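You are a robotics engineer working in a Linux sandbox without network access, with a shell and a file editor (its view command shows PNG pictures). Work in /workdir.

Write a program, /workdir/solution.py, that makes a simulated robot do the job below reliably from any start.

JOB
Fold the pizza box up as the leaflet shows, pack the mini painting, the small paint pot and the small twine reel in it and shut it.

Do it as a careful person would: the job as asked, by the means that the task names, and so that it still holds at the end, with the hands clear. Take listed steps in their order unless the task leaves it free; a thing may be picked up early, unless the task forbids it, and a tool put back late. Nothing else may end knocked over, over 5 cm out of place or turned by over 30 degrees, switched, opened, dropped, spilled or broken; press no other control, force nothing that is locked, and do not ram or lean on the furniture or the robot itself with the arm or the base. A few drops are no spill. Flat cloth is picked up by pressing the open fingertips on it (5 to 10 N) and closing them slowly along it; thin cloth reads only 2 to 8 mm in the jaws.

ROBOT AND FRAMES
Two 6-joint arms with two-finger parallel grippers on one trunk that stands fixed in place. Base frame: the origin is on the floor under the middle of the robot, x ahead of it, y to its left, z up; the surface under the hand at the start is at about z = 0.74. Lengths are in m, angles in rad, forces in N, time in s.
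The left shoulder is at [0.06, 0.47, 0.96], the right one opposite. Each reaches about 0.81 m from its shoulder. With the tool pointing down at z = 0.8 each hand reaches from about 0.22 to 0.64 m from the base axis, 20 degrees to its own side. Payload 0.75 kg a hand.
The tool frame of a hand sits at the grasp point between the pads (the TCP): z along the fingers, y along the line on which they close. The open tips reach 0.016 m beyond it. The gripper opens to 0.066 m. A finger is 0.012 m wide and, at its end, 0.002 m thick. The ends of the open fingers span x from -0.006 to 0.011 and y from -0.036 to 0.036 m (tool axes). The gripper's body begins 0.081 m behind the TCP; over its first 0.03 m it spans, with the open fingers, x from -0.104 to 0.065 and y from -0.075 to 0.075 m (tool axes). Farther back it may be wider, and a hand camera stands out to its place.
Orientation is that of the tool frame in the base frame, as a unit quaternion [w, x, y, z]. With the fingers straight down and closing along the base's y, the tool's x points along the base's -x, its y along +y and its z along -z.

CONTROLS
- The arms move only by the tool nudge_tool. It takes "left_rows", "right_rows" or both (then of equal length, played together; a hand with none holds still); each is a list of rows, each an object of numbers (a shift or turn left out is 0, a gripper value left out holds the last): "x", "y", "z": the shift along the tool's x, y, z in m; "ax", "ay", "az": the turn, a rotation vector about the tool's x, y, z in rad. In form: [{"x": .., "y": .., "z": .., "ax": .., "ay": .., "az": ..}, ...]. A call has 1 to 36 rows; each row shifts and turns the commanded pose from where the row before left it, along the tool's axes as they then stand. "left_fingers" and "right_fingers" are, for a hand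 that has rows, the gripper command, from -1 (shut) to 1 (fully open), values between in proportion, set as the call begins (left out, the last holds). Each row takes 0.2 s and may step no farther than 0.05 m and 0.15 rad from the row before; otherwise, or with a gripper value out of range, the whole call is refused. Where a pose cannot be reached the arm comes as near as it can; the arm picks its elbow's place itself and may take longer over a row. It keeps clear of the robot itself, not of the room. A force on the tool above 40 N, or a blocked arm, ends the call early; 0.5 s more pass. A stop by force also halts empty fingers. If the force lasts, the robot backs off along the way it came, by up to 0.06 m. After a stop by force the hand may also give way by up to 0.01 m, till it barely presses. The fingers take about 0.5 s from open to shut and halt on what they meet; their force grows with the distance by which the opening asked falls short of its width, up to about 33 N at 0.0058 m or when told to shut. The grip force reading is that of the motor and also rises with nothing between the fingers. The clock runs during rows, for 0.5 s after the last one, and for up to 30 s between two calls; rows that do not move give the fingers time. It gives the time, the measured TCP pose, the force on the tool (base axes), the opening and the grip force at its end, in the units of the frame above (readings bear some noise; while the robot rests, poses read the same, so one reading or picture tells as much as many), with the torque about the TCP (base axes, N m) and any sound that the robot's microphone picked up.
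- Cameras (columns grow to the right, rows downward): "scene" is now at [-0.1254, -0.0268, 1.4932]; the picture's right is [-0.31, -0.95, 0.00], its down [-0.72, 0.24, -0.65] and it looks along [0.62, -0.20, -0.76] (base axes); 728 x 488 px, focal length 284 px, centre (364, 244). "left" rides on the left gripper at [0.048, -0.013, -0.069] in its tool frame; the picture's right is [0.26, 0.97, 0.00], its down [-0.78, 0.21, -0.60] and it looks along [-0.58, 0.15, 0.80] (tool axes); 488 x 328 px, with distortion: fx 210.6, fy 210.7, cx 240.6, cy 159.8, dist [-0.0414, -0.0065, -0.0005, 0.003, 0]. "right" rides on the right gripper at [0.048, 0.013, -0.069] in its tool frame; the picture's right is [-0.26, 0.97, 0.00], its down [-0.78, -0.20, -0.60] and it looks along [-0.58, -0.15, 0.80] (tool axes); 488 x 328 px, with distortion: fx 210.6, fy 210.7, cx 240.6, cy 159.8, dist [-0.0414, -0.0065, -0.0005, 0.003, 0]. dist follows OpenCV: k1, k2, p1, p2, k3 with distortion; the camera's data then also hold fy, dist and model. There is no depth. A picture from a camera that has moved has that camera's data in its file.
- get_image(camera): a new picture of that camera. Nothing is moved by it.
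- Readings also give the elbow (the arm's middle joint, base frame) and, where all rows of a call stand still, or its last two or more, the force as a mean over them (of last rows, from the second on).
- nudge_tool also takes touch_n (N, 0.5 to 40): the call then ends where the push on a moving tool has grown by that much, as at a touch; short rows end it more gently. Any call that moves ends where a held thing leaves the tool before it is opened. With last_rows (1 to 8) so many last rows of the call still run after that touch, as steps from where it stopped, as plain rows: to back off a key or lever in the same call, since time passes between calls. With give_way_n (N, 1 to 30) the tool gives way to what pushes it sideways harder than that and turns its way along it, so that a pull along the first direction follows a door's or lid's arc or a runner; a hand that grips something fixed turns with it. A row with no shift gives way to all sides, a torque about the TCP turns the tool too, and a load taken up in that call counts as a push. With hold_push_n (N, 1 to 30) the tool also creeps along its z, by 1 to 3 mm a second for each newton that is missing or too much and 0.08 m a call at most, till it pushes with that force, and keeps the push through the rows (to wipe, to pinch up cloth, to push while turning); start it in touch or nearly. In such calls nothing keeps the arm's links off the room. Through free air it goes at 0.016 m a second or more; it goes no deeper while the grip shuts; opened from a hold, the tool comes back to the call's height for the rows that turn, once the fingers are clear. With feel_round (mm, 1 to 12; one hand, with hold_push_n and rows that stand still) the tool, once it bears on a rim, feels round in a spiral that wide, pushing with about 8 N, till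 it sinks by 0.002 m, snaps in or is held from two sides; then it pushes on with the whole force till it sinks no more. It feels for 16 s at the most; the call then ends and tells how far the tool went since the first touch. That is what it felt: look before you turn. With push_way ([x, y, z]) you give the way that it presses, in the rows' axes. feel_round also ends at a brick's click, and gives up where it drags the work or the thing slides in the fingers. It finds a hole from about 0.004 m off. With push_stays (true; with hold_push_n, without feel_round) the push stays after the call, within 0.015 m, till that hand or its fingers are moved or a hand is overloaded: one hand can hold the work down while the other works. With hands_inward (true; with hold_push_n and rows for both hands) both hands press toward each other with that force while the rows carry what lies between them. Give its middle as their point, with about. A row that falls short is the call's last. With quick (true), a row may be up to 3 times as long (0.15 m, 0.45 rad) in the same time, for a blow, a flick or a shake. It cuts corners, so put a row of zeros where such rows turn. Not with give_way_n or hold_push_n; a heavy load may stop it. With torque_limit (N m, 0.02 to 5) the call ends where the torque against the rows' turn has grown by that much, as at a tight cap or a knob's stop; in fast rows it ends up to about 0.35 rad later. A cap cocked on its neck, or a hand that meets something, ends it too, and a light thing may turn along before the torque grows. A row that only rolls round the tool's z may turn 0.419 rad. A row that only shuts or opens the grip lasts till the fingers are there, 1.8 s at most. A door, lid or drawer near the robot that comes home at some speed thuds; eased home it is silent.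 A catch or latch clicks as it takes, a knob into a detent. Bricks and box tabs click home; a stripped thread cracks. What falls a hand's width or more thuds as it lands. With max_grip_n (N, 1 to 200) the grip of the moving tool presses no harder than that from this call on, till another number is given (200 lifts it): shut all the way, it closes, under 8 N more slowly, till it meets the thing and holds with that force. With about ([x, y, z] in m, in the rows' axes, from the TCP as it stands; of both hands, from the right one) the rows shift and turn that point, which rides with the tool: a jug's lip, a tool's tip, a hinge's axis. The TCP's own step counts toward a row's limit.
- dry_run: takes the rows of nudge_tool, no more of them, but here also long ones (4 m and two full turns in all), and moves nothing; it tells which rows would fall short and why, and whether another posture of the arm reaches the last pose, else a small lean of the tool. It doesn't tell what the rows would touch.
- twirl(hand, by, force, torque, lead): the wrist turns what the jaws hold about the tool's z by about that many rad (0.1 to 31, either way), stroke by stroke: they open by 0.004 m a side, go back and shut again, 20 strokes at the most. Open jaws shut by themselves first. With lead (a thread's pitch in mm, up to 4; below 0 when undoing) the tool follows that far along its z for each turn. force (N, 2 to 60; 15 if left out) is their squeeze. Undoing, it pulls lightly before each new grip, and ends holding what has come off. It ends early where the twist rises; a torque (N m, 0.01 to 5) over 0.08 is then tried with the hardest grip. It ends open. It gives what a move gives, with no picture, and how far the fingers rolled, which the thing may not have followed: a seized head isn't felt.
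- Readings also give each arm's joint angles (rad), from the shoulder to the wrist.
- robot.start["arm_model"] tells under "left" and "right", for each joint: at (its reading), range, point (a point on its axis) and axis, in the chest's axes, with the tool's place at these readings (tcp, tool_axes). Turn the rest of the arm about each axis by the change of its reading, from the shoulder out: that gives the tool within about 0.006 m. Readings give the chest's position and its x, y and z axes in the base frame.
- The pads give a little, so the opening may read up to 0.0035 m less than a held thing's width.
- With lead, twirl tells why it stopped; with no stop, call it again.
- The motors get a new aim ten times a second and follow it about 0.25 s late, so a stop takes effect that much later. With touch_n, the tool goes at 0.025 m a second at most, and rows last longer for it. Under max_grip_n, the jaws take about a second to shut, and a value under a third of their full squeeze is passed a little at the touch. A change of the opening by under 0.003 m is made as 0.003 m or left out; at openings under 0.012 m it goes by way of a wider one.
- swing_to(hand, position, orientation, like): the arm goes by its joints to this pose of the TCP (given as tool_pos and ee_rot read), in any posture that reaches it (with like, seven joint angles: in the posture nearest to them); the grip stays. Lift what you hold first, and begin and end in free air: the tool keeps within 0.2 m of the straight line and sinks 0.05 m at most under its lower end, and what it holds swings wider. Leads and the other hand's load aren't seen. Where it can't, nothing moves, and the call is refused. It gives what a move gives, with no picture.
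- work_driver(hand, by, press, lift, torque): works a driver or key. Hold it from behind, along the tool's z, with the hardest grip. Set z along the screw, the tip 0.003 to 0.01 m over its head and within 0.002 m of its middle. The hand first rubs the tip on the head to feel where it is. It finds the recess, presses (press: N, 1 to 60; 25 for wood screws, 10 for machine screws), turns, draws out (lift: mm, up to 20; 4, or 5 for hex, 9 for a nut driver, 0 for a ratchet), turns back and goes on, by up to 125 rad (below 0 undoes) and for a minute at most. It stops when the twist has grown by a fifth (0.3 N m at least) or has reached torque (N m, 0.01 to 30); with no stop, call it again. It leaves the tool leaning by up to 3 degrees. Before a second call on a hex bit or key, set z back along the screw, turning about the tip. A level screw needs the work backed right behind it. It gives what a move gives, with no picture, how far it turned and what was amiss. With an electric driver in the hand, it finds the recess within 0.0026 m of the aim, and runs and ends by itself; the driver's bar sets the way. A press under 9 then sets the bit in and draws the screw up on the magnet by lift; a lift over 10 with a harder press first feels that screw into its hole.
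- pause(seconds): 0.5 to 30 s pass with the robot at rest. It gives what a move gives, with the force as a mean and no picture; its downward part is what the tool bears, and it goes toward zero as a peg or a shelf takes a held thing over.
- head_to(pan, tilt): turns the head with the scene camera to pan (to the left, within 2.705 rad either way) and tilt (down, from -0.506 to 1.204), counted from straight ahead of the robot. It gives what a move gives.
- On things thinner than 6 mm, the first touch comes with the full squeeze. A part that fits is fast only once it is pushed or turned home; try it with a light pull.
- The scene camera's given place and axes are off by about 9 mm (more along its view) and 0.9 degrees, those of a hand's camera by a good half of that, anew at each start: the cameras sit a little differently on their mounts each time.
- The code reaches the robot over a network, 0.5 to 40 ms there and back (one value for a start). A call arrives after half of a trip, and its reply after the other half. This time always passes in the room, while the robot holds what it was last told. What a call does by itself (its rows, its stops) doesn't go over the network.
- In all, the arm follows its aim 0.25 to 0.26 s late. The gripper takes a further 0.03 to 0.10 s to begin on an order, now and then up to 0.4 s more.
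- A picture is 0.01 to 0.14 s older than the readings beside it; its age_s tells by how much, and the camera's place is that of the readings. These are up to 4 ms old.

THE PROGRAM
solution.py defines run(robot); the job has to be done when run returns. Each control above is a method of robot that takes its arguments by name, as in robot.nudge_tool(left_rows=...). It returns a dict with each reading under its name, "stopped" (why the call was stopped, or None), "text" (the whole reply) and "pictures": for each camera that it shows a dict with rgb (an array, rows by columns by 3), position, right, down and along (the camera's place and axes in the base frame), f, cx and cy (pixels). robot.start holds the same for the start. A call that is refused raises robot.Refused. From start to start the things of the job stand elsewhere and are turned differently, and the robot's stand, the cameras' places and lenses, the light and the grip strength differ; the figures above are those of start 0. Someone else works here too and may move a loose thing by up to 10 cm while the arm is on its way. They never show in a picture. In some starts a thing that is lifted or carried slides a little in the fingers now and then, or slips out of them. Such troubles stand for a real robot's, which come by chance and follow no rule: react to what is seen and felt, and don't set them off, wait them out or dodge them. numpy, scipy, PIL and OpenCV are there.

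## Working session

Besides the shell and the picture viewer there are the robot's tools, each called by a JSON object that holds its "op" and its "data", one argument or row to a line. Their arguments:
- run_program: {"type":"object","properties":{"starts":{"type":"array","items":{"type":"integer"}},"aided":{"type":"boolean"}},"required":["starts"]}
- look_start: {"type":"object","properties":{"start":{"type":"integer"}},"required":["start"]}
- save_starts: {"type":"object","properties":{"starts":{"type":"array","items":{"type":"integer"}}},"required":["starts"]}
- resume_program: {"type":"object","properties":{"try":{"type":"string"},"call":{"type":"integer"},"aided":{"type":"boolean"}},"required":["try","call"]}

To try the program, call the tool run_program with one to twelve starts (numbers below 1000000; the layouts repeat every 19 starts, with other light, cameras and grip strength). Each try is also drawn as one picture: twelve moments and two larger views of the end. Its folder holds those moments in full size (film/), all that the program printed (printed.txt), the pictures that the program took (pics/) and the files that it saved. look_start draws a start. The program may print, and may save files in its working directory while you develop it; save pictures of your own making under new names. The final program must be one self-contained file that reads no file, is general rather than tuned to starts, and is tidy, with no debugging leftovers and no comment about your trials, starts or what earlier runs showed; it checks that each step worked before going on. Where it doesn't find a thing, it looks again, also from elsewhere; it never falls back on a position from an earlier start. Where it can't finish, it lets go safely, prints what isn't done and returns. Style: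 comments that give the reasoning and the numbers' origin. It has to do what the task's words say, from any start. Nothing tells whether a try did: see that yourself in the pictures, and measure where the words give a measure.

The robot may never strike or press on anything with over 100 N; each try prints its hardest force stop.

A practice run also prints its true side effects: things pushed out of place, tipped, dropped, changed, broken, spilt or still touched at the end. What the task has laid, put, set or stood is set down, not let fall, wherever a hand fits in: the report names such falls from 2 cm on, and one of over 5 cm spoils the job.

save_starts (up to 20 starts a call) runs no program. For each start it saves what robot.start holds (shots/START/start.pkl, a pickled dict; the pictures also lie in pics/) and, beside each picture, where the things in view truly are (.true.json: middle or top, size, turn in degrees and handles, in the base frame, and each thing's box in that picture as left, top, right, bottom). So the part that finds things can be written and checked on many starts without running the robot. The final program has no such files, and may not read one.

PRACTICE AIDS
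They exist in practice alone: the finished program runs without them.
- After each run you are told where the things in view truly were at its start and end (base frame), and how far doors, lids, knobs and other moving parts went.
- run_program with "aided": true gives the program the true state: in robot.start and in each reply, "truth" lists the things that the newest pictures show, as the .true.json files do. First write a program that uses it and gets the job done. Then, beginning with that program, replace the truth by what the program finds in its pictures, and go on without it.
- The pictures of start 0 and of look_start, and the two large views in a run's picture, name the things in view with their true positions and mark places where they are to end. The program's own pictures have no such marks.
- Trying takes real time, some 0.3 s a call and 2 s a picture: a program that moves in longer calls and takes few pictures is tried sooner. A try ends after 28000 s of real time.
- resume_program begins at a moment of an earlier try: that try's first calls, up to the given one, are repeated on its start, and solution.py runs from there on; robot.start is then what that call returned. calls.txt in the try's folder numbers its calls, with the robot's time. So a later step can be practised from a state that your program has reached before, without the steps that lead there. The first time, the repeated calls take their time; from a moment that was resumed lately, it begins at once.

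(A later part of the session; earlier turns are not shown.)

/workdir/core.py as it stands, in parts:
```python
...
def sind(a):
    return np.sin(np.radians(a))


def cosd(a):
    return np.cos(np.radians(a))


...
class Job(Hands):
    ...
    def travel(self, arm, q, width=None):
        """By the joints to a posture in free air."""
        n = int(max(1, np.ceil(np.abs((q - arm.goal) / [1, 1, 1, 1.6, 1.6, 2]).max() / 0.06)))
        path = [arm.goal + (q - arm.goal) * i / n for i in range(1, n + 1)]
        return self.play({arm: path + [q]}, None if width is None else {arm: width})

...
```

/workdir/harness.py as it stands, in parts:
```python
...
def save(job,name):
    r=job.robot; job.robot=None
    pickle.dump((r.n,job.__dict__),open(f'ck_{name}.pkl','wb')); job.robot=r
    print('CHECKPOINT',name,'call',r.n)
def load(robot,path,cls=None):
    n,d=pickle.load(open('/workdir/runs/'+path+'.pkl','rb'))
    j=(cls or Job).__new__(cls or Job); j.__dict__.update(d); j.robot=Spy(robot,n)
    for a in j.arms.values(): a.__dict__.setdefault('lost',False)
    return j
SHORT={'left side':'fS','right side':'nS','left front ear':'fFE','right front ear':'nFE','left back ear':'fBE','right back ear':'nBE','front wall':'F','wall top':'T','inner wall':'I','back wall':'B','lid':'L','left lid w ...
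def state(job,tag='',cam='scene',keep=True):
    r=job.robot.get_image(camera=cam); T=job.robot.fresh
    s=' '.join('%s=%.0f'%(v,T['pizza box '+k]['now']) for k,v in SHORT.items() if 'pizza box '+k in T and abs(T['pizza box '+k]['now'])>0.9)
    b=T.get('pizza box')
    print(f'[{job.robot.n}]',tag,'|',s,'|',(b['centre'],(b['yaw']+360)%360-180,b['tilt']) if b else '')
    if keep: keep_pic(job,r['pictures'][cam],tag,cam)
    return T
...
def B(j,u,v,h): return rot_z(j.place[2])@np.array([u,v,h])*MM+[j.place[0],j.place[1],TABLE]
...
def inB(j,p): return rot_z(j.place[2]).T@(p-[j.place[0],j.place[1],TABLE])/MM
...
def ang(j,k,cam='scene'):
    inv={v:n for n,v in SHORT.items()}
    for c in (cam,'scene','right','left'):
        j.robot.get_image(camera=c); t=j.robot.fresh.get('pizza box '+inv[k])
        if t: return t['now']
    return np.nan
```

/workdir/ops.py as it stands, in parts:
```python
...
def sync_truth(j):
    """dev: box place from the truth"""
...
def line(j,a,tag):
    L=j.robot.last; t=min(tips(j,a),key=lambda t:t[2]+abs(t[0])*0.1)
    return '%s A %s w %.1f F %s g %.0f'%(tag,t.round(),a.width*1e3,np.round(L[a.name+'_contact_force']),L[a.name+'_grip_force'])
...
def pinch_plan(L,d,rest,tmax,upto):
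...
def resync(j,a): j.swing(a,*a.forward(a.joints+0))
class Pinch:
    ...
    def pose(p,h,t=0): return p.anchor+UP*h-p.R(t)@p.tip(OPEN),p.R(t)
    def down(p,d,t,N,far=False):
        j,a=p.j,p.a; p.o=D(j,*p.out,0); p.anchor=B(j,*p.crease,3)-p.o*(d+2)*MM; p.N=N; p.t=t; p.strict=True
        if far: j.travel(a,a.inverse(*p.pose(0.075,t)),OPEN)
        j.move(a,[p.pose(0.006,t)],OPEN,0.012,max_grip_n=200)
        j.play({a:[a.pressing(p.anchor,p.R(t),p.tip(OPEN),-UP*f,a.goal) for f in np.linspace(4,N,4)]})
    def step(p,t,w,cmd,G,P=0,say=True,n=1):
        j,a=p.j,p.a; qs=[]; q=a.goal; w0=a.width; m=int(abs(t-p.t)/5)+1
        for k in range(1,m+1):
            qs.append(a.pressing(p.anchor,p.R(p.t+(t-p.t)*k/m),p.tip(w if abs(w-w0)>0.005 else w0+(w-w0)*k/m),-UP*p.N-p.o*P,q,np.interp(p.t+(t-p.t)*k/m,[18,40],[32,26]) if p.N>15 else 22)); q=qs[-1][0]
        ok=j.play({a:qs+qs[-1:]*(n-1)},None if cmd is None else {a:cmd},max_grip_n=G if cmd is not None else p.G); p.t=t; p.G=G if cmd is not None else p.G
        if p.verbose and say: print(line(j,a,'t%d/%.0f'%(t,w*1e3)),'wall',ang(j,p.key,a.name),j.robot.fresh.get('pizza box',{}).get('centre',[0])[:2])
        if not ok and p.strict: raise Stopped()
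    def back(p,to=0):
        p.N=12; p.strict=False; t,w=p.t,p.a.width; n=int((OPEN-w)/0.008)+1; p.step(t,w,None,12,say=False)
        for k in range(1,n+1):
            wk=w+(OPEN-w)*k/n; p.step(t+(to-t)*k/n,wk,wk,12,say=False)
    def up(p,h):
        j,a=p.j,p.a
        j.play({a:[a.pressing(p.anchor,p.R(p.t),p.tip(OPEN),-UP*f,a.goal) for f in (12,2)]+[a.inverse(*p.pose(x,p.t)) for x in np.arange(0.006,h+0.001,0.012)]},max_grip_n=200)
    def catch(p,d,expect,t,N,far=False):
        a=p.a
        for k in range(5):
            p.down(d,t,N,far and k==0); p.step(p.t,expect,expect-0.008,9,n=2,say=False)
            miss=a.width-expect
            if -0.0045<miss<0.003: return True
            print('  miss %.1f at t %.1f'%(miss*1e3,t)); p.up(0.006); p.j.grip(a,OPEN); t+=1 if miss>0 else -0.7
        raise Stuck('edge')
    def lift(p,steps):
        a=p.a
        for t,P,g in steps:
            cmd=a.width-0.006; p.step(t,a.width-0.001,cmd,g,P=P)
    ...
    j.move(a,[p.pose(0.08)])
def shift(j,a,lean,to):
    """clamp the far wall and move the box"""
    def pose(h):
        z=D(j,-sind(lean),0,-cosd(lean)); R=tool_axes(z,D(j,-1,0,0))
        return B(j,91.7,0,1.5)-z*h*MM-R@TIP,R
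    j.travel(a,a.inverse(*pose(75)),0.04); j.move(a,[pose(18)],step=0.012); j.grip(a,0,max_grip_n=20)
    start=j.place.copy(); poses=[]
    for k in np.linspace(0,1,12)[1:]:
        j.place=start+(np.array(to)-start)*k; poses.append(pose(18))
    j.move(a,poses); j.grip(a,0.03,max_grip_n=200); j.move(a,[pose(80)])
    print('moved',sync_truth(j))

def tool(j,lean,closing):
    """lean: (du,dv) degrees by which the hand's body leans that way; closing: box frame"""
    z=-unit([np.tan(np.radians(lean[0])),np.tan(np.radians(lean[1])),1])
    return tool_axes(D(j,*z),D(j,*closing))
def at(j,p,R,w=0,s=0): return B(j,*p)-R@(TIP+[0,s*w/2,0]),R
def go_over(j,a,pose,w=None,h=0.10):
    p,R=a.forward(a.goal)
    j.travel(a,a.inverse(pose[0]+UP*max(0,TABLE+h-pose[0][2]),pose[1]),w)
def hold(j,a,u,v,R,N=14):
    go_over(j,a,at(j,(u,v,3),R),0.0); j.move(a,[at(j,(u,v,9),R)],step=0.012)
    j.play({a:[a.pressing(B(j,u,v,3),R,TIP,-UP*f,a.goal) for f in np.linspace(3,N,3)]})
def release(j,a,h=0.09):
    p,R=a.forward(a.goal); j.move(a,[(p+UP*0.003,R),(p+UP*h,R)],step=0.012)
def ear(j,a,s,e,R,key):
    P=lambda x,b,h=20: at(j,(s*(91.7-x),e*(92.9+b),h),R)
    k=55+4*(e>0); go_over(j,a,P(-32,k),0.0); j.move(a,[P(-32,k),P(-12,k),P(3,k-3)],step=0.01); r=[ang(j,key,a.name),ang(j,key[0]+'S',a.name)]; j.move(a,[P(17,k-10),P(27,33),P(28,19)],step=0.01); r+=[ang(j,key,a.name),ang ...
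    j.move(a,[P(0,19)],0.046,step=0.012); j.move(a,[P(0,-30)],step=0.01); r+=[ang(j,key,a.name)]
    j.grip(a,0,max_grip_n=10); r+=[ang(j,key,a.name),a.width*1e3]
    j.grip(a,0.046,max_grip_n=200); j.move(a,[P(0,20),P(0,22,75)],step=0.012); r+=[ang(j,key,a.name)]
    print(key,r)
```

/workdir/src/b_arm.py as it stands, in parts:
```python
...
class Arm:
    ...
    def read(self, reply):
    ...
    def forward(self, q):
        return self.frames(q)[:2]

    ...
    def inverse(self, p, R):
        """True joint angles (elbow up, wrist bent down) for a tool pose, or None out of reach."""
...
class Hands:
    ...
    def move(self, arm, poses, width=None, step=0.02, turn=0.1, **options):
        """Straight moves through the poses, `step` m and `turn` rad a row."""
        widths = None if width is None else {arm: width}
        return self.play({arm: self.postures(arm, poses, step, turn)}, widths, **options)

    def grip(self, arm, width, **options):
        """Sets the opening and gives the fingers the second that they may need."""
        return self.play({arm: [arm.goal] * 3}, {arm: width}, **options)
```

{"op": "resume_program", "data": {
  "try": "038_start12",
  "call": 152,
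  "aided": true
}}

```text
start 12: the program ran to its end; ended at 303 s after 75 calls; force stops 0; side effects: kit box inner is still touched; picture: runs/040_start12/film.png
truly, at the start (base frame, m): pizza box middle [0.368, -0.109, 0.741], turned 165.0 degrees; mini painting middle [0.455, 0.193, 0.752], turned -92.0 degrees; pizza box inside top [0.367, -0.11, 0.743], turned 165.0 degrees; small paint pot middle [0.365, 0.197, 0.754], turned -92.0 degrees; small twine reel middle [0.288, 0.199, 0.754], turned -92.0 degrees; pizza box right side middle [0.256, -0.079, 0.741], turned to 0.0 degrees (shut 90.0, open 0.0); pizza box right front ear middle [0.287, 0.039, 0.741], turned to -0.0 degrees (shut 90.0, open 0.0); pizza box front wall middle [0.399, 0.008, 0.741], turned to -0.0 degrees (shut 90.0, open 0.0); pizza box right back ear middle [0.226, -0.196, 0.741], turned to 0.0 degrees (shut 90.0, open 0.0); pizza box wall top middle [0.406, 0.034, 0.741], turned to -0.0 degrees (shut 90.0, open 0.0); pizza box inner wall middle [0.412, 0.06, 0.741], turned to 0.0 degrees (shut 90.0, open 0.0); pizza box back wall middle [0.337, -0.226, 0.741], turned to -0.0 degrees (shut 90.0, open 0.0); pizza box left side middle [0.48, -0.138, 0.741], turned to 0.0 degrees (shut 90.0, open 0.0); pizza box left front ear middle [0.511, -0.02, 0.741], turned to -0.0 degrees (shut 90.0, open 0.0); pizza box left back ear middle [0.449, -0.255, 0.741], turned to 0.0 degrees (shut 90.0, open 0.0); kit tray middle [0.375, 0.196, 0.745], turned -92.0 degrees
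truly, at the end (base frame, m): pizza box middle [0.413, -0.193, 0.742], turned -168.0 degrees; mini painting middle [0.455, 0.193, 0.752], turned -92.0 degrees; small paint pot middle [0.365, 0.197, 0.754], turned -92.0 degrees; small twine reel middle [0.288, 0.199, 0.754], turned -92.0 degrees; pizza box inner wall middle [0.378, -0.022, 0.741], turned to 0.2 degrees (shut 90.0, open 0.0); pizza box wall top middle [0.383, -0.048, 0.741], turned to -0.2 degrees (shut 90.0, open 0.0); pizza box right front ear middle [0.311, -0.117, 0.779], turned to 85.3 degrees (shut 90.0, open 0.0); pizza box front wall middle [0.389, -0.075, 0.742], turned to 0.0 degrees (shut 90.0, open 0.0); pizza box left front ear middle [0.465, -0.089, 0.774], turned to 92.6 degrees (shut 90.0, open 0.0); pizza box right side middle [0.308, -0.215, 0.76], turned to 49.6 degrees (shut 90.0, open 0.0); kit tray middle [0.375, 0.196, 0.745], turned -92.0 degrees; pizza box left side middle [0.51, -0.173, 0.764], turned to 71.3 degrees (shut 90.0, open 0.0); pizza box right back ear middle [0.347, -0.302, 0.777], turned to 91.1 degrees (shut 90.0, open 0.0); pizza box back wall middle [0.438, -0.312, 0.742], turned to -0.1 degrees (shut 90.0, open 0.0); box leaflet middle [0.643, -0.112, 0.873], turned -87.0 degrees; pizza box right lid wing middle [0.358, -0.449, 0.742], turned to 0.2 degrees (shut 90.0, open 0.0)
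truly, parts that move: pizza box right side turns from 90 (shut) to 0 (open) degrees: 0 at the start, 0 to 92.1 on the way, 49.6 at the end; pizza box right front ear turns from 90 (shut) to 0 (open) degrees: -0 at the start, -0 to 148.5 on the way, 85.3 at the end; pizza box front wall turns from 90 (shut) to 0 (open) degrees: -0 at the start, -1.3 to 0.1 on the way, 0 at the end; pizza box right back ear turns from 90 (shut) to 0 (open) degrees: 0 at the start, 0 to 172 on the way, 91.1 at the end; pizza box wall top turns from 90 (shut) to 0 (open) degrees: -0 at the start, -0.2 to 0.2 on the way, -0.2 at the end; pizza box inner wall turns from 90 (shut) to 0 (open) degrees: 0 at the start, 0 to 0.8 on the way, 0.2 at the end; pizza box back wall turns from 90 (shut) to 0 (open) degrees: -0 at the start, -0.1 to 0.3 on the way, -0.1 at the end; pizza box left side turns from 90 (shut) to 0 (open) degrees: 0 at the start, 0 to 92.1 on the way, 71.3 at the end
moved [ 382. -188.   -1.]
[163] held | fS=75 nS=76 fFE=-3 fBE=-2 | ([0.381, -0.188, 0.742], -1.0, 0)
CHECKPOINT held call 163
nBE [21.5, 89.1, 79.4, 88.0, 139.3, 172.0, 6.5, 91.4]
[179] nBE | nS=73 fFE=-3 nBE=91 | ([0.382, -0.188, 0.742], -1.0, 0)
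fBE [14.5, 85.5, 77.8, 87.8, 143.1, 172.0, 6.8, 92.1]
[195] fBE | fS=74 fFE=-3 fBE=92 nBE=91 | ([0.383, -0.188, 0.742], 0.0, 0)
fFE [28.6, 92.1, 88.0, 91.9, 151.5, 172.0, 7.7, 92.8]
[211] fFE | fS=71 nS=73 fFE=93 fBE=92 | ([0.38, -0.189, 0.742], -1.0, 0)
nFE [32.0, 92.1, 107.0, 91.3, 138.5, 148.5, 0.0, 85.3]
[227] nFE | fS=71 nS=50 fFE=93 nFE=85 nBE=91 | ([0.413, -0.193, 0.742], 12.0, 0)
CHECKPOINT ears call 227
```

```bash
cd /workdir && ls runs/040_start12/pics | tail -16 | tr '\n' ' '; cat > mont.py <<'EOF'
import sys,cv2,glob,numpy as np
run=sys.argv[1]; ids=[int(x) for x in sys.argv[2:]]
ims=[]
for i in ids:
    f=glob.glob(f'runs/{run}*/pics/{i:03d}_*.png')[0]; im=cv2.imread(f)
    if 'scene' in f: im=cv2.resize(im[110:374,200:592],(488,328),interpolation=cv2.INTER_CUBIC)
    else: im=im[::-1,::-1].copy()
    cv2.putText(im,f.split('/')[-1],(4,16),0,0.5,(0,0,255),1); ims.append(im)
w=min(3,len(ims)); ims+=[ims[0]*0]*(-len(ims)%w)
cv2.imwrite('tmp/m.png',np.vstack([np.hstack(ims[i:i+w]) for i in range(0,len(ims),w)]))
EOF
```

```text
249_right.json 249_right.png 250_right.json 250_right.png 252_right.json 252_right.png 253_right.json 253_right.png 256_right.json 256_right.png 258_right.json 258_right.png 262_right.json 262_right.png 263_scene.json 263_scene.png 
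```

```bash
cd /workdir && ls runs/040_start12/pics | grep png | tail -18 | tr '\n' ' '; python3 mont.py 040 249 252 256 258 262 263
```

```text
228_right.png 229_scene.png 232_right.png 233_right.png 235_right.png 236_right.png 240_right.png 242_right.png 245_right.png 246_scene.png 249_right.png 250_right.png 252_right.png 253_right.png 256_right.png 258_right.png 262_right.png 263_scene.png 
```

View /workdir/tmp/m.png

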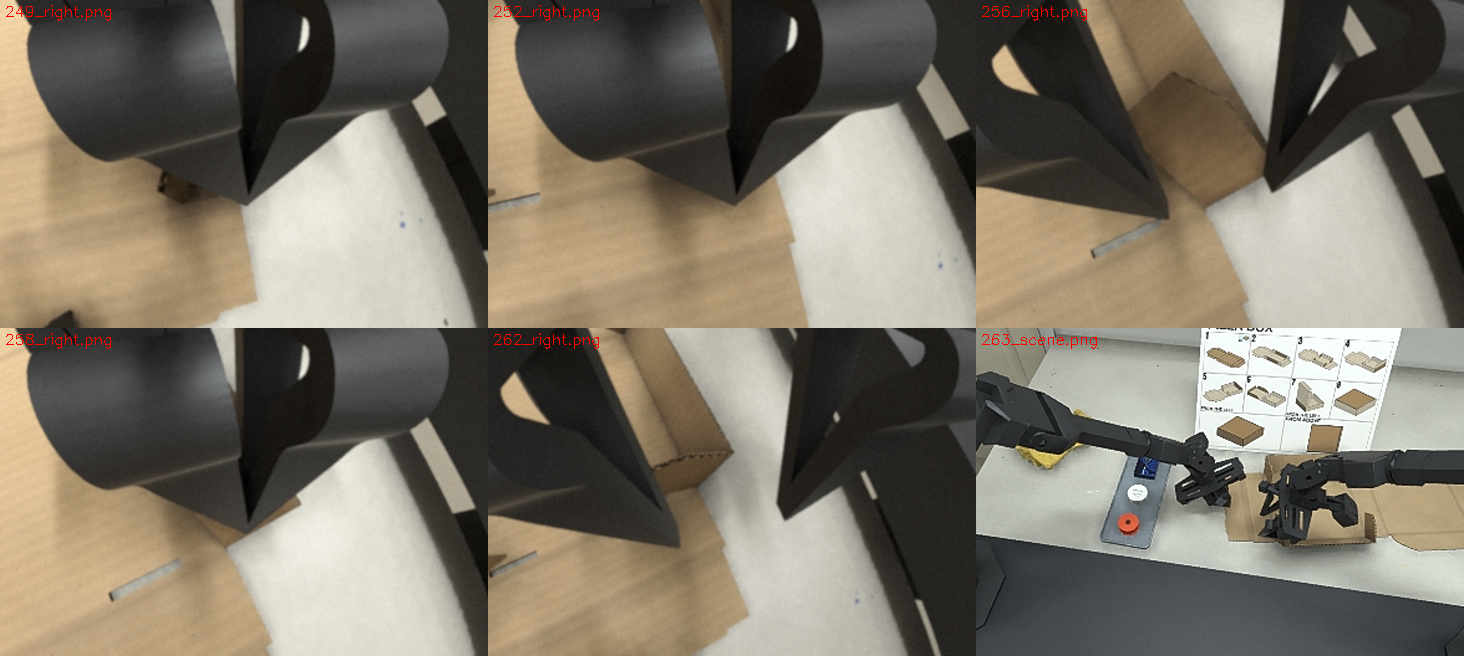

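```bash
cd /workdir && python3 - <<'EOF'
s=open('ops.py').read()
i=s.index("def ear(")
s=s[:i]+'''def ear(j,a,s,e,R,key,lean=0):
    P=lambda x,b,h=20: at(j,(s*(91.7-x),e*(92.9+b+(46-h)*np.tan(np.radians(lean))*0.8),h),R)
    k=55+4*(e>0); go_over(j,a,P(-32,k),0.0); j.move(a,[P(-32,k),P(-12,k),P(3,k-3),P(17,k-10),P(27,33),P(28,23)],step=0.01)
    j.move(a,[P(-4,23)],0.056,step=0.012); j.move(a,[P(-4,0),P(0,-30)],step=0.01); r=[ang(j,key,a.name),ang(j,key[0]+'S',a.name)]
    j.grip(a,0,max_grip_n=10); r+=[ang(j,key,a.name),a.width*1e3]
    j.grip(a,0.056,max_grip_n=200); j.move(a,[P(-2,22),P(-2,22,75)],step=0.012); r+=[ang(j,key,a.name)]
    print(key,r)
def dr(a): return np.array([cosd(a),sind(a)])
def roll_point(F,th,r): return np.array([96.4,1.5])+48.2*dr(F)+6*dr(F+th/2)+r*dr(F+th)+1.5*dr(F+th-90)
def angs(j,keys,cams=('scene','left','right')):
    inv={v:n for n,v in SHORT.items()}; out={}
    for c in cams:
        j.robot.get_image(camera=c)
        for k in keys:
            t=j.robot.fresh.get('pizza box '+inv[k])
            if t: out[k]=t['now']
        if len(out)==len(keys): break
    return ' '.join('%s=%.0f'%(k,out[k]) for k in keys if k in out)
def lip(j,a):
    p=Pinch(j,a,(0,144.6),(0,1),53.7,'I',1,False)
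    for k,steps in enumerate((((6,2,15),(16,3,15),(24,3,12)),((19,3,12),(36,4,7)))):
        try: p.catch(5,0.0587,-2.6 if k==0 else -1,29 if k==0 else 26,k==0); p.lift(steps)
        except Stopped: pass
        r=angs(j,'FTI',('right',)); p.back(); p.up(0.006); print('lip',r,'rest',angs(j,'FTI',('right',)))
        if a.lost: j.move(a,[p.pose(0.07)]); resync(j,a)
    j.move(a,[p.pose(0.08)])
def raise_front(j,l,side=-10):
    R=tool(j,(side,30),(0,1,0)); Q=lambda v,z: at(j,(0,v,z),R,OPEN,1)
    go_over(j,l,Q(215,4),OPEN); j.move(l,[Q(215,4),Q(193,3)],step=0.01); print(angs(j,'FTI'))
    for F,th in ((10,22),(30,28),(50,30),(70,32),(88,40),(93,60),(93,85)):
        j.move(l,[Q(*roll_point(F,th,40))],step=0.008); print((F,th),angs(j,['F','T','I','fS','fFE']),np.round(j.robot.last['left_contact_force']))
    j.move(l,[Q(*roll_point(F,th,42)) for F,th in ((88,60),(70,50),(45,45))]+[Q(150,90),Q(150,110)],step=0.012); print('rest',angs(j,['F','T','I','fS','fFE']))
'''
open('ops.py','w').write(s)
EOF
cat > solution.py <<'EOF'
import sys; sys.path.insert(0,'/workdir')
from ops import *
def run(robot):
    j=load(robot,'040_start12/ck_held'); a=j.arms['right']; l=j.arms['left']
    for s,e,key in ((-1,-1,'nBE'),(1,-1,'fBE'),(1,1,'fFE'),(-1,1,'nFE')):
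        R=tool(j,(0,-20*(e>0)),(e,0,0))
        ear(j,a,s,e,R,key,20*(e>0))
    release(j,l); j.travel(l,l.inverse(PARK['left']+[0,-0.15,0],DOWN)); state(j,'ears'); sync_truth(j); save(j,'ears')
    lip(j,a); sync_truth(j); state(j,'lip'); save(j,'lip')
    hold(j,a,0,-35,tool(j,(0,-20),(-1,0,0)),20)
    raise_front(j,l); state(j,'front'); save(j,'front')
EOF
```

```text
(no output)
```

{"op": "resume_program", "data": {
  "try": "040_start12",
  "call": 163,
  "aided": true
}}

```text
start 12: the program crashed; ended at 373 s after 97 calls; force stops 0; side effects: kit box is still touched; kit box inner is still touched; picture: runs/041_start12/film.png
truly, at the start (base frame, m): pizza box middle [0.368, -0.109, 0.741], turned 165.0 degrees; mini painting middle [0.455, 0.193, 0.752], turned -92.0 degrees; pizza box inside top [0.367, -0.11, 0.743], turned 165.0 degrees; small paint pot middle [0.365, 0.197, 0.754], turned -92.0 degrees; small twine reel middle [0.288, 0.199, 0.754], turned -92.0 degrees; pizza box right side middle [0.256, -0.079, 0.741], turned to 0.0 degrees (shut 90.0, open 0.0); pizza box right front ear middle [0.287, 0.039, 0.741], turned to -0.0 degrees (shut 90.0, open 0.0); pizza box front wall middle [0.399, 0.008, 0.741], turned to -0.0 degrees (shut 90.0, open 0.0); pizza box right back ear middle [0.226, -0.196, 0.741], turned to 0.0 degrees (shut 90.0, open 0.0); pizza box wall top middle [0.406, 0.034, 0.741], turned to -0.0 degrees (shut 90.0, open 0.0); pizza box inner wall middle [0.412, 0.06, 0.741], turned to 0.0 degrees (shut 90.0, open 0.0); pizza box back wall middle [0.337, -0.226, 0.741], turned to -0.0 degrees (shut 90.0, open 0.0); pizza box left side middle [0.48, -0.138, 0.741], turned to 0.0 degrees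 (shut 90.0, open 0.0); pizza box left front ear middle [0.511, -0.02, 0.741], turned to -0.0 degrees (shut 90.0, open 0.0); pizza box left back ear middle [0.449, -0.255, 0.741], turned to 0.0 degrees (shut 90.0, open 0.0); kit tray middle [0.375, 0.196, 0.745], turned -92.0 degrees
truly, at the end (base frame, m): pizza box middle [0.39, -0.205, 0.741], turned -179.0 degrees; mini painting middle [0.455, 0.193, 0.752], turned -92.0 degrees; pizza box inside top [0.39, -0.206, 0.743], turned -179.0 degrees; small paint pot middle [0.365, 0.197, 0.754], turned -92.0 degrees; small twine reel middle [0.288, 0.199, 0.754], turned -92.0 degrees; pizza box inner wall middle [0.388, -0.116, 0.818], turned to 16.5 degrees (shut 90.0, open 0.0); pizza box wall top middle [0.387, -0.106, 0.793], turned to 8.0 degrees (shut 90.0, open 0.0); pizza box back wall middle [0.392, -0.326, 0.741], turned to 0.1 degrees (shut 90.0, open 0.0); pizza box right back ear middle [0.318, -0.299, 0.773], turned to 90.9 degrees (shut 90.0, open 0.0); pizza box left back ear middle [0.465, -0.294, 0.773], turned to 94.2 degrees (shut 90.0, open 0.0); pizza box front wall middle [0.387, -0.107, 0.766], turned to 87.5 degrees (shut 90.0, open 0.0); pizza box right side middle [0.291, -0.207, 0.764], turned to 72.0 degrees (shut 90.0, open 0.0); pizza box left side middle [0.489, -0.203, 0.764], turned to 71.9 degrees (shut 90.0, open 0.0); pizza box left front ear middle [0.459, -0.111, 0.773], turned to 92.5 degrees (shut 90.0, open 0.0); pizza box lid middle [0.395, -0.441, 0.742], turned to -0.1 degrees (shut 90.0, open 0.0); pizza box right lid wing middle [0.289, -0.446, 0.742], turned to 0.2 degrees (shut 90.0, open 0.0)
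truly, parts that move: pizza box right side turns from 90 (shut) to 0 (open) degrees: 0 at the start, 0 to 91.9 on the way, 72 at the end; pizza box right front ear turns from 90 (shut) to 0 (open) degrees: -0 at the start, -0 to 172 on the way, 93.2 at the end; pizza box front wall turns from 90 (shut) to 0 (open) degrees: -0 at the start, -1.1 to 87.5 on the way, 87.5 at the end; pizza box right back ear turns from 90 (shut) to 0 (open) degrees: 0 at the start, 0 to 172 on the way, 90.9 at the end; pizza box wall top turns from 90 (shut) to 0 (open) degrees: -0 at the start, -0.3 to 15 on the way, 8 at the end; pizza box inner wall turns from 90 (shut) to 0 (open) degrees: 0 at the start, 0 to 27.1 on the way, 16.5 at the end; pizza box back wall turns from 90 (shut) to 0 (open) degrees: -0 at the start, -0.1 to 0.3 on the way, 0.1 at the end; pizza box left side turns from 90 (shut) to 0 (open) degrees: 0 at the start, 0 to 92 on the way, 71.9 at the end
nBE [123.9, 74.2, 172.0, 6.5, 91.4]
fBE [138.7, 76.4, 172.0, 6.2, 94.7]
fFE [142.2, 75.7, 172.0, 7.4, 92.9]
nFE [140.4, 74.9, 172.0, 6.5, 93.6]
[210] ears | fS=72 nS=72 fFE=93 nFE=94 fBE=95 nBE=91 | ([0.383, -0.187, 0.742], 0.0, 0)
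CHECKPOINT ears call 211
  miss 4.2 at t -2.6
lip F=-0 T=15 I=17 rest F=-0 T=1 I=2
lip F=-0 T=15 I=27 rest F=-0 T=1 I=8
[244] lip | fS=72 nS=72 fFE=93 nFE=93 fBE=94 nBE=91 I=8 | ([0.386, -0.198, 0.742], 2.0, 0)
CHECKPOINT lip call 244
F=0 T=2 I=9
(10, 22) F=11 T=7 I=15 fS=72 fFE=93 [ 2.  1. -7.]
(30, 28) F=28 T=11 I=20 fS=72 fFE=93 [ 2.  1. -6.]
(50, 30) F=51 T=9 I=18 fS=72 fFE=93 [-6. 10. -0.]
(70, 32) F=73 T=9 I=18 fS=72 fFE=93 [-7. 13. -1.]
(88, 40) F=88 T=8 I=16 fS=72 fFE=92 [-10.  24.   4.]
Traceback (most recent call last):
  File "solution.py", line 11, in run
    raise_front(j,l); state(j,'front'); save(j,'front')
    ~~~~~~~~~~~^^^^^
  File "/workdir/ops.py", line 143, in raise_front
    j.move(l,[Q(*roll_point(F,th,40))],step=0.008); print((F,th),angs(j,['F','T','I','fS','fFE']),np.round(j.robot.last['left_contact_force']))
    ~~~~~~^^^^^^^^^^^^^^^^^^^^^^^^^^^^^^^^^^^^^^^^
  File "/workdir/core.py", line 391, in move
    return self.play({arm: self.postures(arm, poses, step, turn)}, widths, **options)
                           ~~~~~~~~~~~~~^^^^^^^^^^^^^^^^^^^^^^^^
  File "/workdir/core.py", line 385, in postures
    raise Stuck("the %s arm does not reach" % arm.name)
core.Stuck: the left arm does not reach
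```

```bash
cd /workdir && python3 - <<'EOF'
s=open('ops.py').read()
i=s.index("def raise_front(")
s=s[:i]+'''def raise_front(j,l,side=-10):
    R=tool(j,(side,30),(0,1,0)); Q=lambda v,z: at(j,(0,v,z),R,OPEN,1)
    go_over(j,l,Q(215,4),OPEN); j.move(l,[Q(215,3),Q(194,2)],step=0.01)
    path=[Q(*roll_point(F,th,40)) for F,th in ((10,22),(30,28),(50,28),(70,28),(88,28))]
    j.move(l,path,step=0.008); print(angs(j,'FTI'))
    j.move(l,path[3:1:-1]+[Q(170,70),Q(185,80),Q(185,110)],step=0.012); print('rest',angs(j,'FTI'))
def roll(j,l,side=-5):
    def P(F,th,r,lean,w,off=0):
        v,z=roll_point(F,th,r)+off*dr(F+th-90); return at(j,(0,v,z),tool(j,(side,lean),(0,1,0)),w*MM,-1)
    go_over(j,l,P(40,10,42,40,56,15),0.056,0.12); j.move(l,[P(40,10,42,40,56,15),P(55,22,42,40,56),P(72,28,42,35,56)],step=0.008); print(angs(j,'FTI'))
    for F,th,r,lean,w in ((90,35,42,30,56),(92,60,42,22,56),(92,80,42,16,56),(92,95,42,10,50),(92,110,42,4,46),(91,125,41,0,41),(90,138,40,0,35),(90,150,39,0,28),(90,162,38,0,20),(90,172,38,0,14),(90,180,38,0,8)):
        j.move(l,[P(F,th,r,lean,w)],w*MM,step=0.006,turn=0.05); print((F,th,w),angs(j,['F','T','I','fS','fFE']),np.round(j.robot.last['left_contact_force']),'w %.1f g %.0f'%(l.width*1e3,j.robot.last['left_grip_force']),(inB(j,l.pose()[0])-inB(j,l.forward(l.goal)[0])).round())
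        if th in (95,138,180): state(j,'th%d'%th); state(j,'th%d'%th,'left')
    j.grip(l,0); print('shut',angs(j,['F','T','I','fS','fFE']),l.width)
    j.grip(l,0.03); release(j,l); print('rest',angs(j,['F','T','I','fS','fFE']))
'''
open('ops.py','w').write(s)
EOF
cat > solution.py <<'EOF'
import sys; sys.path.insert(0,'/workdir')
from ops import *
def run(robot):
    j=load(robot,'041_start12/ck_lip'); a=j.arms['right']; l=j.arms['left']
    hold(j,a,0,-35,tool(j,(0,-20),(-1,0,0)),20)
    raise_front(j,l); j.travel(l,l.inverse(PARK['left']+[0,-0.2,0],DOWN)); release(j,a); sync_truth(j)
    shift(j,a,17,(0.375,-0.11,0)); hold(j,a,0,-55,tool(j,(0,-25),(-1,0,0)),20); state(j,'front'); save(j,'front')
    roll(j,l); state(j,'rolled'); save(j,'rolled')
EOF
```

```text
(no output)
```

{"op": "resume_program", "data": {
  "try": "041_start12",
  "call": 244,
  "aided": true
}}

```text
start 12: the program crashed; ended at 393 s after 17 calls; force stops 0; side effects: none; picture: runs/042_start12/film.png
truly, at the start (base frame, m): pizza box middle [0.368, -0.109, 0.741], turned 165.0 degrees; mini painting middle [0.455, 0.193, 0.752], turned -92.0 degrees; pizza box inside top [0.367, -0.11, 0.743], turned 165.0 degrees; small paint pot middle [0.365, 0.197, 0.754], turned -92.0 degrees; small twine reel middle [0.288, 0.199, 0.754], turned -92.0 degrees; pizza box right side middle [0.256, -0.079, 0.741], turned to 0.0 degrees (shut 90.0, open 0.0); pizza box right front ear middle [0.287, 0.039, 0.741], turned to -0.0 degrees (shut 90.0, open 0.0); pizza box front wall middle [0.399, 0.008, 0.741], turned to -0.0 degrees (shut 90.0, open 0.0); pizza box right back ear middle [0.226, -0.196, 0.741], turned to 0.0 degrees (shut 90.0, open 0.0); pizza box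 wall top middle [0.406, 0.034, 0.741], turned to -0.0 degrees (shut 90.0, open 0.0); pizza box inner wall middle [0.412, 0.06, 0.741], turned to 0.0 degrees (shut 90.0, open 0.0); pizza box back wall middle [0.337, -0.226, 0.741], turned to -0.0 degrees (shut 90.0, open 0.0); pizza box left side middle [0.48, -0.138, 0.741], turned to 0.0 degrees (shut 90.0, open 0.0); pizza box left front ear middle [0.511, -0.02, 0.741], turned to -0.0 degrees (shut 90.0, open 0.0); pizza box left back ear middle [0.449, -0.255, 0.741], turned to 0.0 degrees (shut 90.0, open 0.0); kit tray middle [0.375, 0.196, 0.745], turned -92.0 degrees
truly, at the end (base frame, m): pizza box middle [0.374, -0.113, 0.742], turned 180.0 degrees; mini painting middle [0.455, 0.193, 0.752], turned -92.0 degrees; pizza box inside top [0.374, -0.115, 0.743], turned 180.0 degrees; small paint pot middle [0.365, 0.197, 0.754], turned -92.0 degrees; small twine reel middle [0.288, 0.199, 0.754], turned -92.0 degrees; pizza box left side middle [0.473, -0.114, 0.765], turned to 72.7 degrees (shut 90.0, open 0.0); pizza box left front ear middle [0.446, -0.022, 0.773], turned to 92.6 degrees (shut 90.0, open 0.0); pizza box left back ear middle [0.447, -0.205, 0.773], turned to 94.2 degrees (shut 90.0, open 0.0); pizza box front wall middle [0.375, 0.001, 0.757], turned to 41.3 degrees (shut 90.0, open 0.0); pizza box back wall middle [0.374, -0.234, 0.742], turned to -0.2 degrees (shut 90.0, open 0.0); box leaflet middle [0.643, -0.112, 0.873], turned -87.0 degrees; pizza box wall top middle [0.375, 0.022, 0.776], turned to 2.4 degrees (shut 90.0, open 0.0); pizza box inner wall middle [0.375, 0.038, 0.797], turned to 10.2 degrees (shut 90.0, open 0.0); pizza box right front ear middle [0.304, -0.022,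 0.773], turned to 93.2 degrees (shut 90.0, open 0.0); pizza box right back ear middle [0.301, -0.206, 0.773], turned to 90.9 degrees (shut 90.0, open 0.0); pizza box right side middle [0.275, -0.113, 0.765], turned to 72.0 degrees (shut 90.0, open 0.0)
truly, parts that move: pizza box right side turns from 90 (shut) to 0 (open) degrees: 0 at the start, 0 to 91.9 on the way, 72 at the end; pizza box right front ear turns from 90 (shut) to 0 (open) degrees: -0 at the start, -0 to 172 on the way, 93.2 at the end; pizza box front wall turns from 90 (shut) to 0 (open) degrees: -0 at the start, -1.1 to 86.2 on the way, 41.3 at the end; pizza box right back ear turns from 90 (shut) to 0 (open) degrees: 0 at the start, 0 to 172 on the way, 90.9 at the end; pizza box wall top turns from 90 (shut) to 0 (open) degrees: -0 at the start, -0.3 to 15 on the way, 2.4 at the end; pizza box inner wall turns from 90 (shut) to 0 (open) degrees: 0 at the start, 0 to 27.1 on the way, 10.2 at the end; pizza box back wall turns from 90 (shut) to 0 (open) degrees: -0 at the start, -0.3 to 0.3 on the way, -0.2 at the end; pizza box left side turns from 90 (shut) to 0 (open) degrees: 0 at the start, 0 to 92 on the way, 72.7 at the end
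F=86 T=8 I=17
rest F=42 T=2 I=10
   [260] right hand out of reach, approached as far as the arm can: row 11 (row 11: joint 2 at its end (1 is at the shoulder); short by 0.005 m and 0.0 rad)
Traceback (most recent call last):
  File "solution.py", line 7, in run
    shift(j,a,17,(0.375,-0.11,0)); hold(j,a,0,-55,tool(j,(0,-25),(-1,0,0)),20); state(j,'front'); save(j,'front')
    ~~~~~^^^^^^^^^^^^^^^^^^^^^^^^
  File "/workdir/ops.py", line 97, in shift
    j.move(a,poses); j.grip(a,0.03,max_grip_n=200); j.move(a,[pose(80)])
                                                    ~~~~~~^^^^^^^^^^^^^^
  File "/workdir/core.py", line 391, in move
    return self.play({arm: self.postures(arm, poses, step, turn)}, widths, **options)
                           ~~~~~~~~~~~~~^^^^^^^^^^^^^^^^^^^^^^^^
  File "/workdir/core.py", line 385, in postures
    raise Stuck("the %s arm does not reach" % arm.name)
core.Stuck: the right arm does not reach
```

```bash
cd /workdir && python3 - <<'EOF'
s=open('ops.py').read()
i=s.index("def shift("); k=s.index("def tool(")
s=s[:i]+'''def shift(j,a,s,to,lean=-10):
    """clamp a side wall and move the box"""
    pose=lambda h,o=0: at(j,(s*(91.7+o),0,h),tool(j,(0,lean),(-1,0,0)))
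    go_over(j,a,pose(70,7),0.045,0.08); j.move(a,[pose(24,7)],step=0.012); j.move(a,[pose(24),pose(24)],0.0,max_grip_n=20)
    start=j.place.copy(); poses=[]
    for k in np.linspace(0,1,12)[1:]:
        j.place=start+(np.array(to)-start)*k; poses.append(pose(24))
    j.move(a,poses); j.grip(a,0.04,max_grip_n=200); j.move(a,[pose(70,5)])
    print('moved',sync_truth(j))
'''+s[k:]
open('ops.py','w').write(s)
s=open('solution.py').read()
s=s.replace("shift(j,a,17,","shift(j,a,-1,")
open('solution.py','w').write(s)
EOF
```

```text
(no output)
```

{"op": "resume_program", "data": {
  "try": "041_start12",
  "call": 244,
  "aided": true
}}

```text
start 12: the program ran to its end; ended at 422 s after 60 calls; force stops 0; side effects: kit box is still touched; picture: runs/043_start12/film.png
truly, at the start (base frame, m): pizza box middle [0.368, -0.109, 0.741], turned 165.0 degrees; mini painting middle [0.455, 0.193, 0.752], turned -92.0 degrees; pizza box inside top [0.367, -0.11, 0.743], turned 165.0 degrees; small paint pot middle [0.365, 0.197, 0.754], turned -92.0 degrees; small twine reel middle [0.288, 0.199, 0.754], turned -92.0 degrees; pizza box right side middle [0.256, -0.079, 0.741], turned to 0.0 degrees (shut 90.0, open 0.0); pizza box right front ear middle [0.287, 0.039, 0.741], turned to -0.0 degrees (shut 90.0, open 0.0); pizza box front wall middle [0.399, 0.008, 0.741], turned to -0.0 degrees (shut 90.0, open 0.0); pizza box right back ear middle [0.226, -0.196, 0.741], turned to 0.0 degrees (shut 90.0, open 0.0); pizza box wall top middle [0.406, 0.034, 0.741], turned to -0.0 degrees (shut 90.0, open 0.0); pizza box inner wall middle [0.412, 0.06, 0.741], turned to 0.0 degrees (shut 90.0, open 0.0); pizza box back wall middle [0.337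, -0.226, 0.741], turned to -0.0 degrees (shut 90.0, open 0.0); pizza box left side middle [0.48, -0.138, 0.741], turned to 0.0 degrees (shut 90.0, open 0.0); pizza box left front ear middle [0.511, -0.02, 0.741], turned to -0.0 degrees (shut 90.0, open 0.0); pizza box left back ear middle [0.449, -0.255, 0.741], turned to 0.0 degrees (shut 90.0, open 0.0); kit tray middle [0.375, 0.196, 0.745], turned -92.0 degrees
truly, at the end (base frame, m): pizza box middle [0.381, -0.111, 0.741], turned 179.0 degrees; mini painting middle [0.455, 0.193, 0.752], turned -92.0 degrees; pizza box inside top [0.381, -0.113, 0.743], turned 179.0 degrees; small paint pot middle [0.365, 0.197, 0.754], turned -92.0 degrees; small twine reel middle [0.288, 0.199, 0.754], turned -92.0 degrees; pizza box inner wall middle [0.383, 0.007, 0.812], turned to 13.7 degrees (shut 90.0, open 0.0); pizza box back wall middle [0.379, -0.232, 0.741], turned to 0.1 degrees (shut 90.0, open 0.0); pizza box wall top middle [0.383, 0.011, 0.786], turned to 28.8 degrees (shut 90.0, open 0.0); pizza box left back ear middle [0.451, -0.204, 0.772], turned to 94.2 degrees (shut 90.0, open 0.0); pizza box right back ear middle [0.307, -0.203, 0.772], turned to 90.9 degrees (shut 90.0, open 0.0); pizza box front wall middle [0.383, -0.002, 0.762], turned to 57.7 degrees (shut 90.0, open 0.0); pizza box left front ear middle [0.453, -0.021, 0.773], turned to 92.9 degrees (shut 90.0, open 0.0); pizza box right front ear middle [0.313, -0.019, 0.773], turned to 93.6 degrees (shut 90.0, open 0.0); pizza box right side middle [0.283, -0.11, 0.765], turned to 73.8 degrees (shut 90.0, open 0.0); pizza box left side middle [0.479, -0.113, 0.765], turned to 73.9 degrees (shut 90.0, open 0.0); pizza box lid middle [0.376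, -0.348, 0.742], turned to -0.1 degrees (shut 90.0, open 0.0)
truly, parts that move: pizza box right side turns from 90 (shut) to 0 (open) degrees: 0 at the start, 0 to 89.2 on the way, 73.8 at the end; pizza box right front ear turns from 90 (shut) to 0 (open) degrees: -0 at the start, -0 to 148.6 on the way, 93.6 at the end; pizza box front wall turns from 90 (shut) to 0 (open) degrees: -0 at the start, -0.1 to 102.6 on the way, 57.7 at the end; pizza box right back ear turns from 90 (shut) to 0 (open) degrees: 0 at the start, 0 to 91 on the way, 90.9 at the end; pizza box wall top turns from 90 (shut) to 0 (open) degrees: -0 at the start, -0 to 54.4 on the way, 28.8 at the end; pizza box inner wall turns from 90 (shut) to 0 (open) degrees: 0 at the start, 0 to 30 on the way, 13.7 at the end; pizza box back wall turns from 90 (shut) to 0 (open) degrees: -0 at the start, -0 to 0.1 on the way, 0.1 at the end; pizza box left side turns from 90 (shut) to 0 (open) degrees: 0 at the start, 0 to 74.9 on the way, 73.9 at the end
F=87 T=8 I=17
rest F=42 T=2 I=10
moved [ 381.  -111.    -1.2]
[267] front | fS=72 nS=77 fFE=92 nBE=91 F=41 T=2 I=10 | ([0.381, -0.111, 0.741], -1.0, 0)
CHECKPOINT front call 267
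F=80 T=4 I=12
(90, 35, 56) F=95 T=9 I=17 fS=72 fFE=105 [-6.  8.  2.] w 55.8 g 0 [ 4.  4. -1.]
(92, 60, 56) F=100 T=18 I=26 fS=70 fFE=129 [-5. 10.  3.] w 55.8 g 0 [4. 2. 2.]
(92, 80, 56) F=101 T=34 I=26 fS=69 fFE=135 [-5. 10.  4.] w 55.8 g 0 [ 4. -0.  5.]
(92, 95, 50) F=102 T=39 I=27 fS=70 fFE=135 [-7. 13. 10.] w 49.3 g 0 [ 4. -0. 11.]
[279] th95 | fS=70 nS=72 fFE=135 nFE=144 nBE=91 F=102 T=39 I=27 | ([0.381, -0.111, 0.741], -1.0, 0)
[280] th95 | fS=70 nS=72 fFE=135 nFE=144 fBE=94 nBE=91 F=102 T=39 I=27 | ([0.381, -0.111, 0.741], -1.0, 0)
(92, 110, 46) F=103 T=42 I=27 fS=72 fFE=141 [-7. 14. 16.] w 45.6 g 0 [ 4. -3. 19.]
(91, 125, 41) F=102 T=43 I=29 fS=71 fFE=145 [-8. 14. 18.] w 42.2 g 2 [ 4. -8. 27.]
(90, 138, 35) F=102 T=44 I=30 fS=73 fFE=147 [ 5. -9. 13.] w 35.7 g 1 [  4. -13.  32.]
[287] th138 | fS=73 nS=74 fFE=147 nFE=146 fBE=94 nBE=91 F=102 T=44 I=30 | ([0.381, -0.111, 0.741], -1.0, 0)
[288] th138 | fS=73 nS=74 fFE=147 nFE=146 fBE=94 nBE=91 F=102 T=44 I=30 | ([0.381, -0.111, 0.741], -1.0, 0)
(90, 150, 28) F=101 T=48 I=27 fS=74 fFE=147 [  4. -10.  14.] w 27.9 g 2 [  4. -16.  36.]
(90, 162, 20) F=101 T=50 I=25 fS=74 fFE=147 [  4. -12.  17.] w 20.5 g 2 [  4. -18.  40.]
(90, 172, 14) F=101 T=51 I=24 fS=74 fFE=148 [  5. -12.  18.] w 14.3 g 0 [  4. -20.  42.]
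(90, 180, 8) F=101 T=52 I=22 fS=74 fFE=148 [  5. -11.  19.] w 8.7 g 1 [  4. -20.  42.]
[297] th180 | fS=74 nS=74 fFE=148 nFE=148 fBE=94 nBE=91 F=101 T=52 I=22 | ([0.381, -0.111, 0.741], -1.0, 0)
[298] th180 | fS=74 nS=74 fFE=148 nFE=148 fBE=94 nBE=91 F=101 T=52 I=22 | ([0.381, -0.111, 0.741], -1.0, 0)
shut F=100 T=54 I=22 fS=75 fFE=149 0.0
   [301] left hand out of reach, approached as far as the arm can: row 1 (row 1: the arm can't take that pose from this posture; short by 0.0 m and 0.07 rad)
rest F=58 T=29 I=14 fS=74 fFE=93
[304] rolled | fS=74 nS=74 fFE=93 nFE=94 fBE=94 nBE=91 F=58 T=29 I=14 | ([0.381, -0.111, 0.741], -1.0, 0)
CHECKPOINT rolled call 304
```

View /workdir/runs/043_start12/sheet.png

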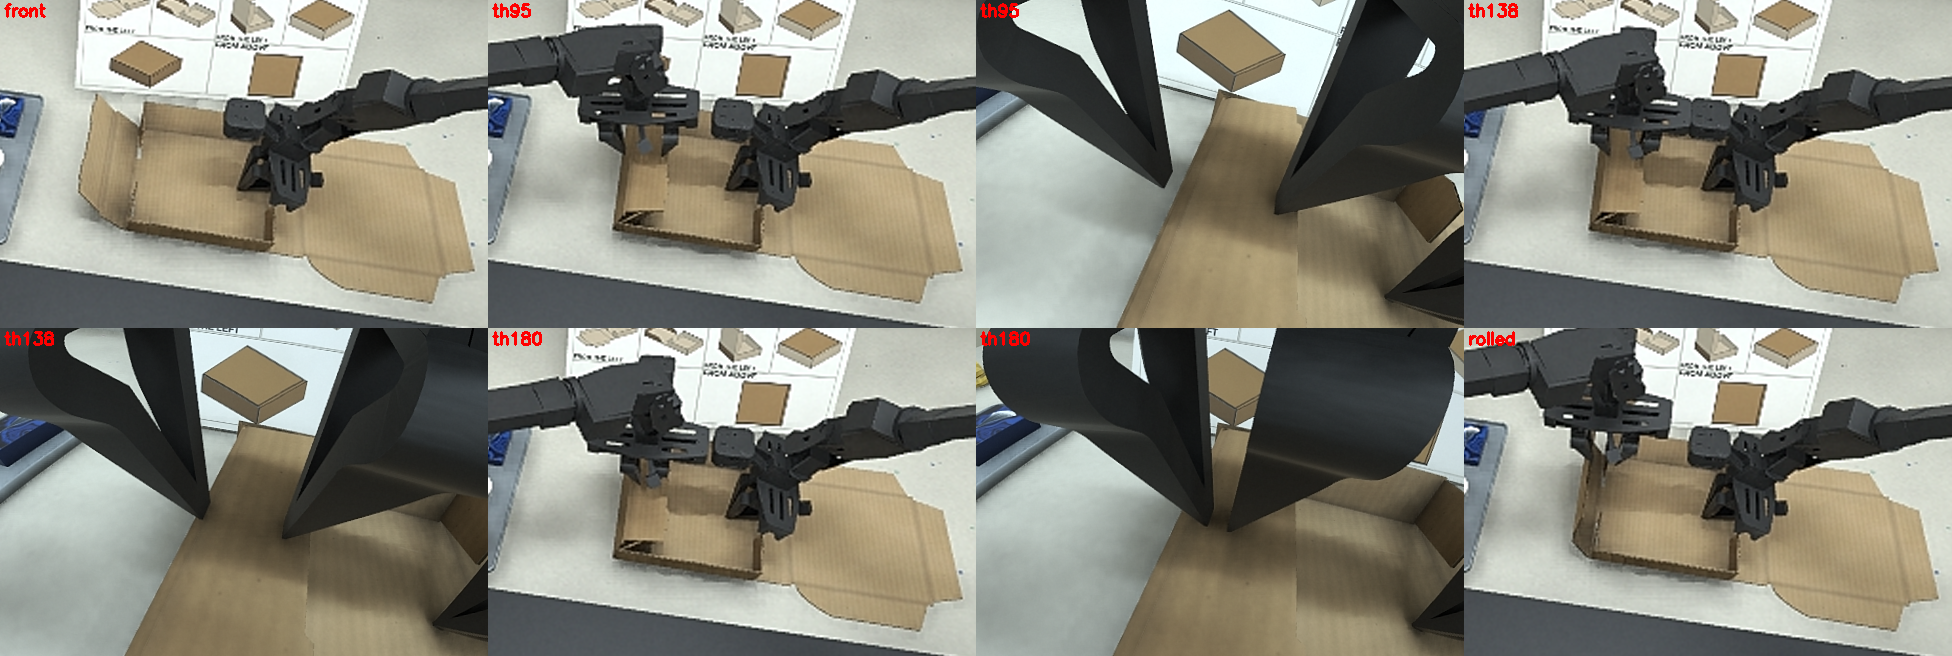

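```bash
cd /workdir && python3 - <<'EOF'
s=open('ops.py').read()
s+='''
def flatten(j,a,crease,out,L,key,s=1,keys=None,end=16):
    p=Pinch(j,a,crease,out,L,key,s,False); d=L+4
    p.anchor=B(j,*crease,3)-p.o*(d-10+2)*MM
    j.travel(a,a.inverse(*p.pose(0.075)),OPEN); j.move(a,[p.pose(0.028)],step=0.012)
    try:
        p.down(d,0,24)
        for t,w,th in pinch_plan(L,d,74,36,150): p.step(t,max(w*MM,a.width-0.009),max(0,w*MM-0.001),12,P=2)
        for t,w in ((36,22),(33,17),(27,14),(21,13),(end,13)):
            p.step(t,w*MM,w*MM,15,P=0); print(line(j,a,'t%d/%d'%(t,w)),angs(j,keys or [key],(a.name,'scene')))
        p.N=12; p.strict=False
        for t,w in ((27,14),(36,20)): p.step(t,w*MM,w*MM,15)
    except Stopped: pass
    p.back(); p.up(0.006); p.anchor+=p.o*0.004; j.move(a,[p.pose(0.08)])
    if a.lost: resync(j,a)
    print(key,'rest',angs(j,keys or [key],(a.name,'scene')),sync_truth(j))
def ear(j,a,s,e,key,lean=0):
    k=np.tan(np.radians(lean))*0.7
    def P(x,b,h,out=0,w=0):
        return at(j,(s*(91.7-x),e*(92.9+b+(46-h)*k),h),tool(j,(s*out,-e*lean),(e,0,0)),w,s*e)
    go_over(j,a,P(-50,10,14,0,OPEN),OPEN)
    j.move(a,[P(-50,10,14,0,OPEN),P(-36,30,13,4,OPEN),P(-12,45,12,10,OPEN),P(10,48,12,10,OPEN)],step=0.01); r=[angs(j,[key,key[0]+'S'],(a.name,'scene'))]
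    j.move(a,[P(28,38,14,10,OPEN),P(36,22,18,5,OPEN),P(34,6,20,0,OPEN)],step=0.01); r+=[angs(j,[key,key[0]+'S'],(a.name,'scene'))]
    j.move(a,[P(34,6,20)],0.0,step=0.017); j.move(a,[P(28,23,20)])
    j.move(a,[P(-2,23,20)],0.052,step=0.012); j.move(a,[P(-2,0,20),P(0,-30,20)],step=0.01); r+=[angs(j,[key,key[0]+'S'],(a.name,'scene'))]
    j.grip(a,0,max_grip_n=10); r+=[round(a.width*1e3,1)]
    j.grip(a,0.052,max_grip_n=200); j.move(a,[P(-2,22,20),P(-2,22,75)],step=0.012); r+=[angs(j,[key,key[0]+'S'],(a.name,'scene'))]
    print(r)
'''
i=s.index("def ear(j,a,s,e,R"); k=s.index("def dr(")
s=s[:i]+s[k:]
open('ops.py','w').write(s)
EOF
cat > solution.py <<'EOF'
import sys; sys.path.insert(0,'/workdir')
from ops import *
def run(robot):
    j=load(robot,'040_start12/ck_held'); a=j.arms['right']; l=j.arms['left']
    release(j,l); j.travel(l,l.inverse(PARK['left']+[0,-0.15,0],DOWN))
    flatten(j,a,(91.7,0),(1,0),47.9,'fS',1,['fS','fFE','fBE'])
    flatten(j,a,(-91.7,0),(-1,0),47.9,'nS',-1,['nS','nFE','nBE']); state(j,'flat')
    shift(j,a,-1,(0.38,-0.19,0))
    hold(j,l,0,185,tool(j,(-10,28),(-0.35,1,0))); state(j,'held'); save(j,'held')
    for s,e,key in ((-1,-1,'nBE'),(1,-1,'fBE'),(1,1,'fFE'),(-1,1,'nFE')): ear(j,a,s,e,key,20*(e>0))
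    release(j,l); j.travel(l,l.inverse(PARK['left']+[0,-0.15,0],DOWN)); state(j,'ears'); sync_truth(j); save(j,'ears')
EOF
```

```text
(no output)
```

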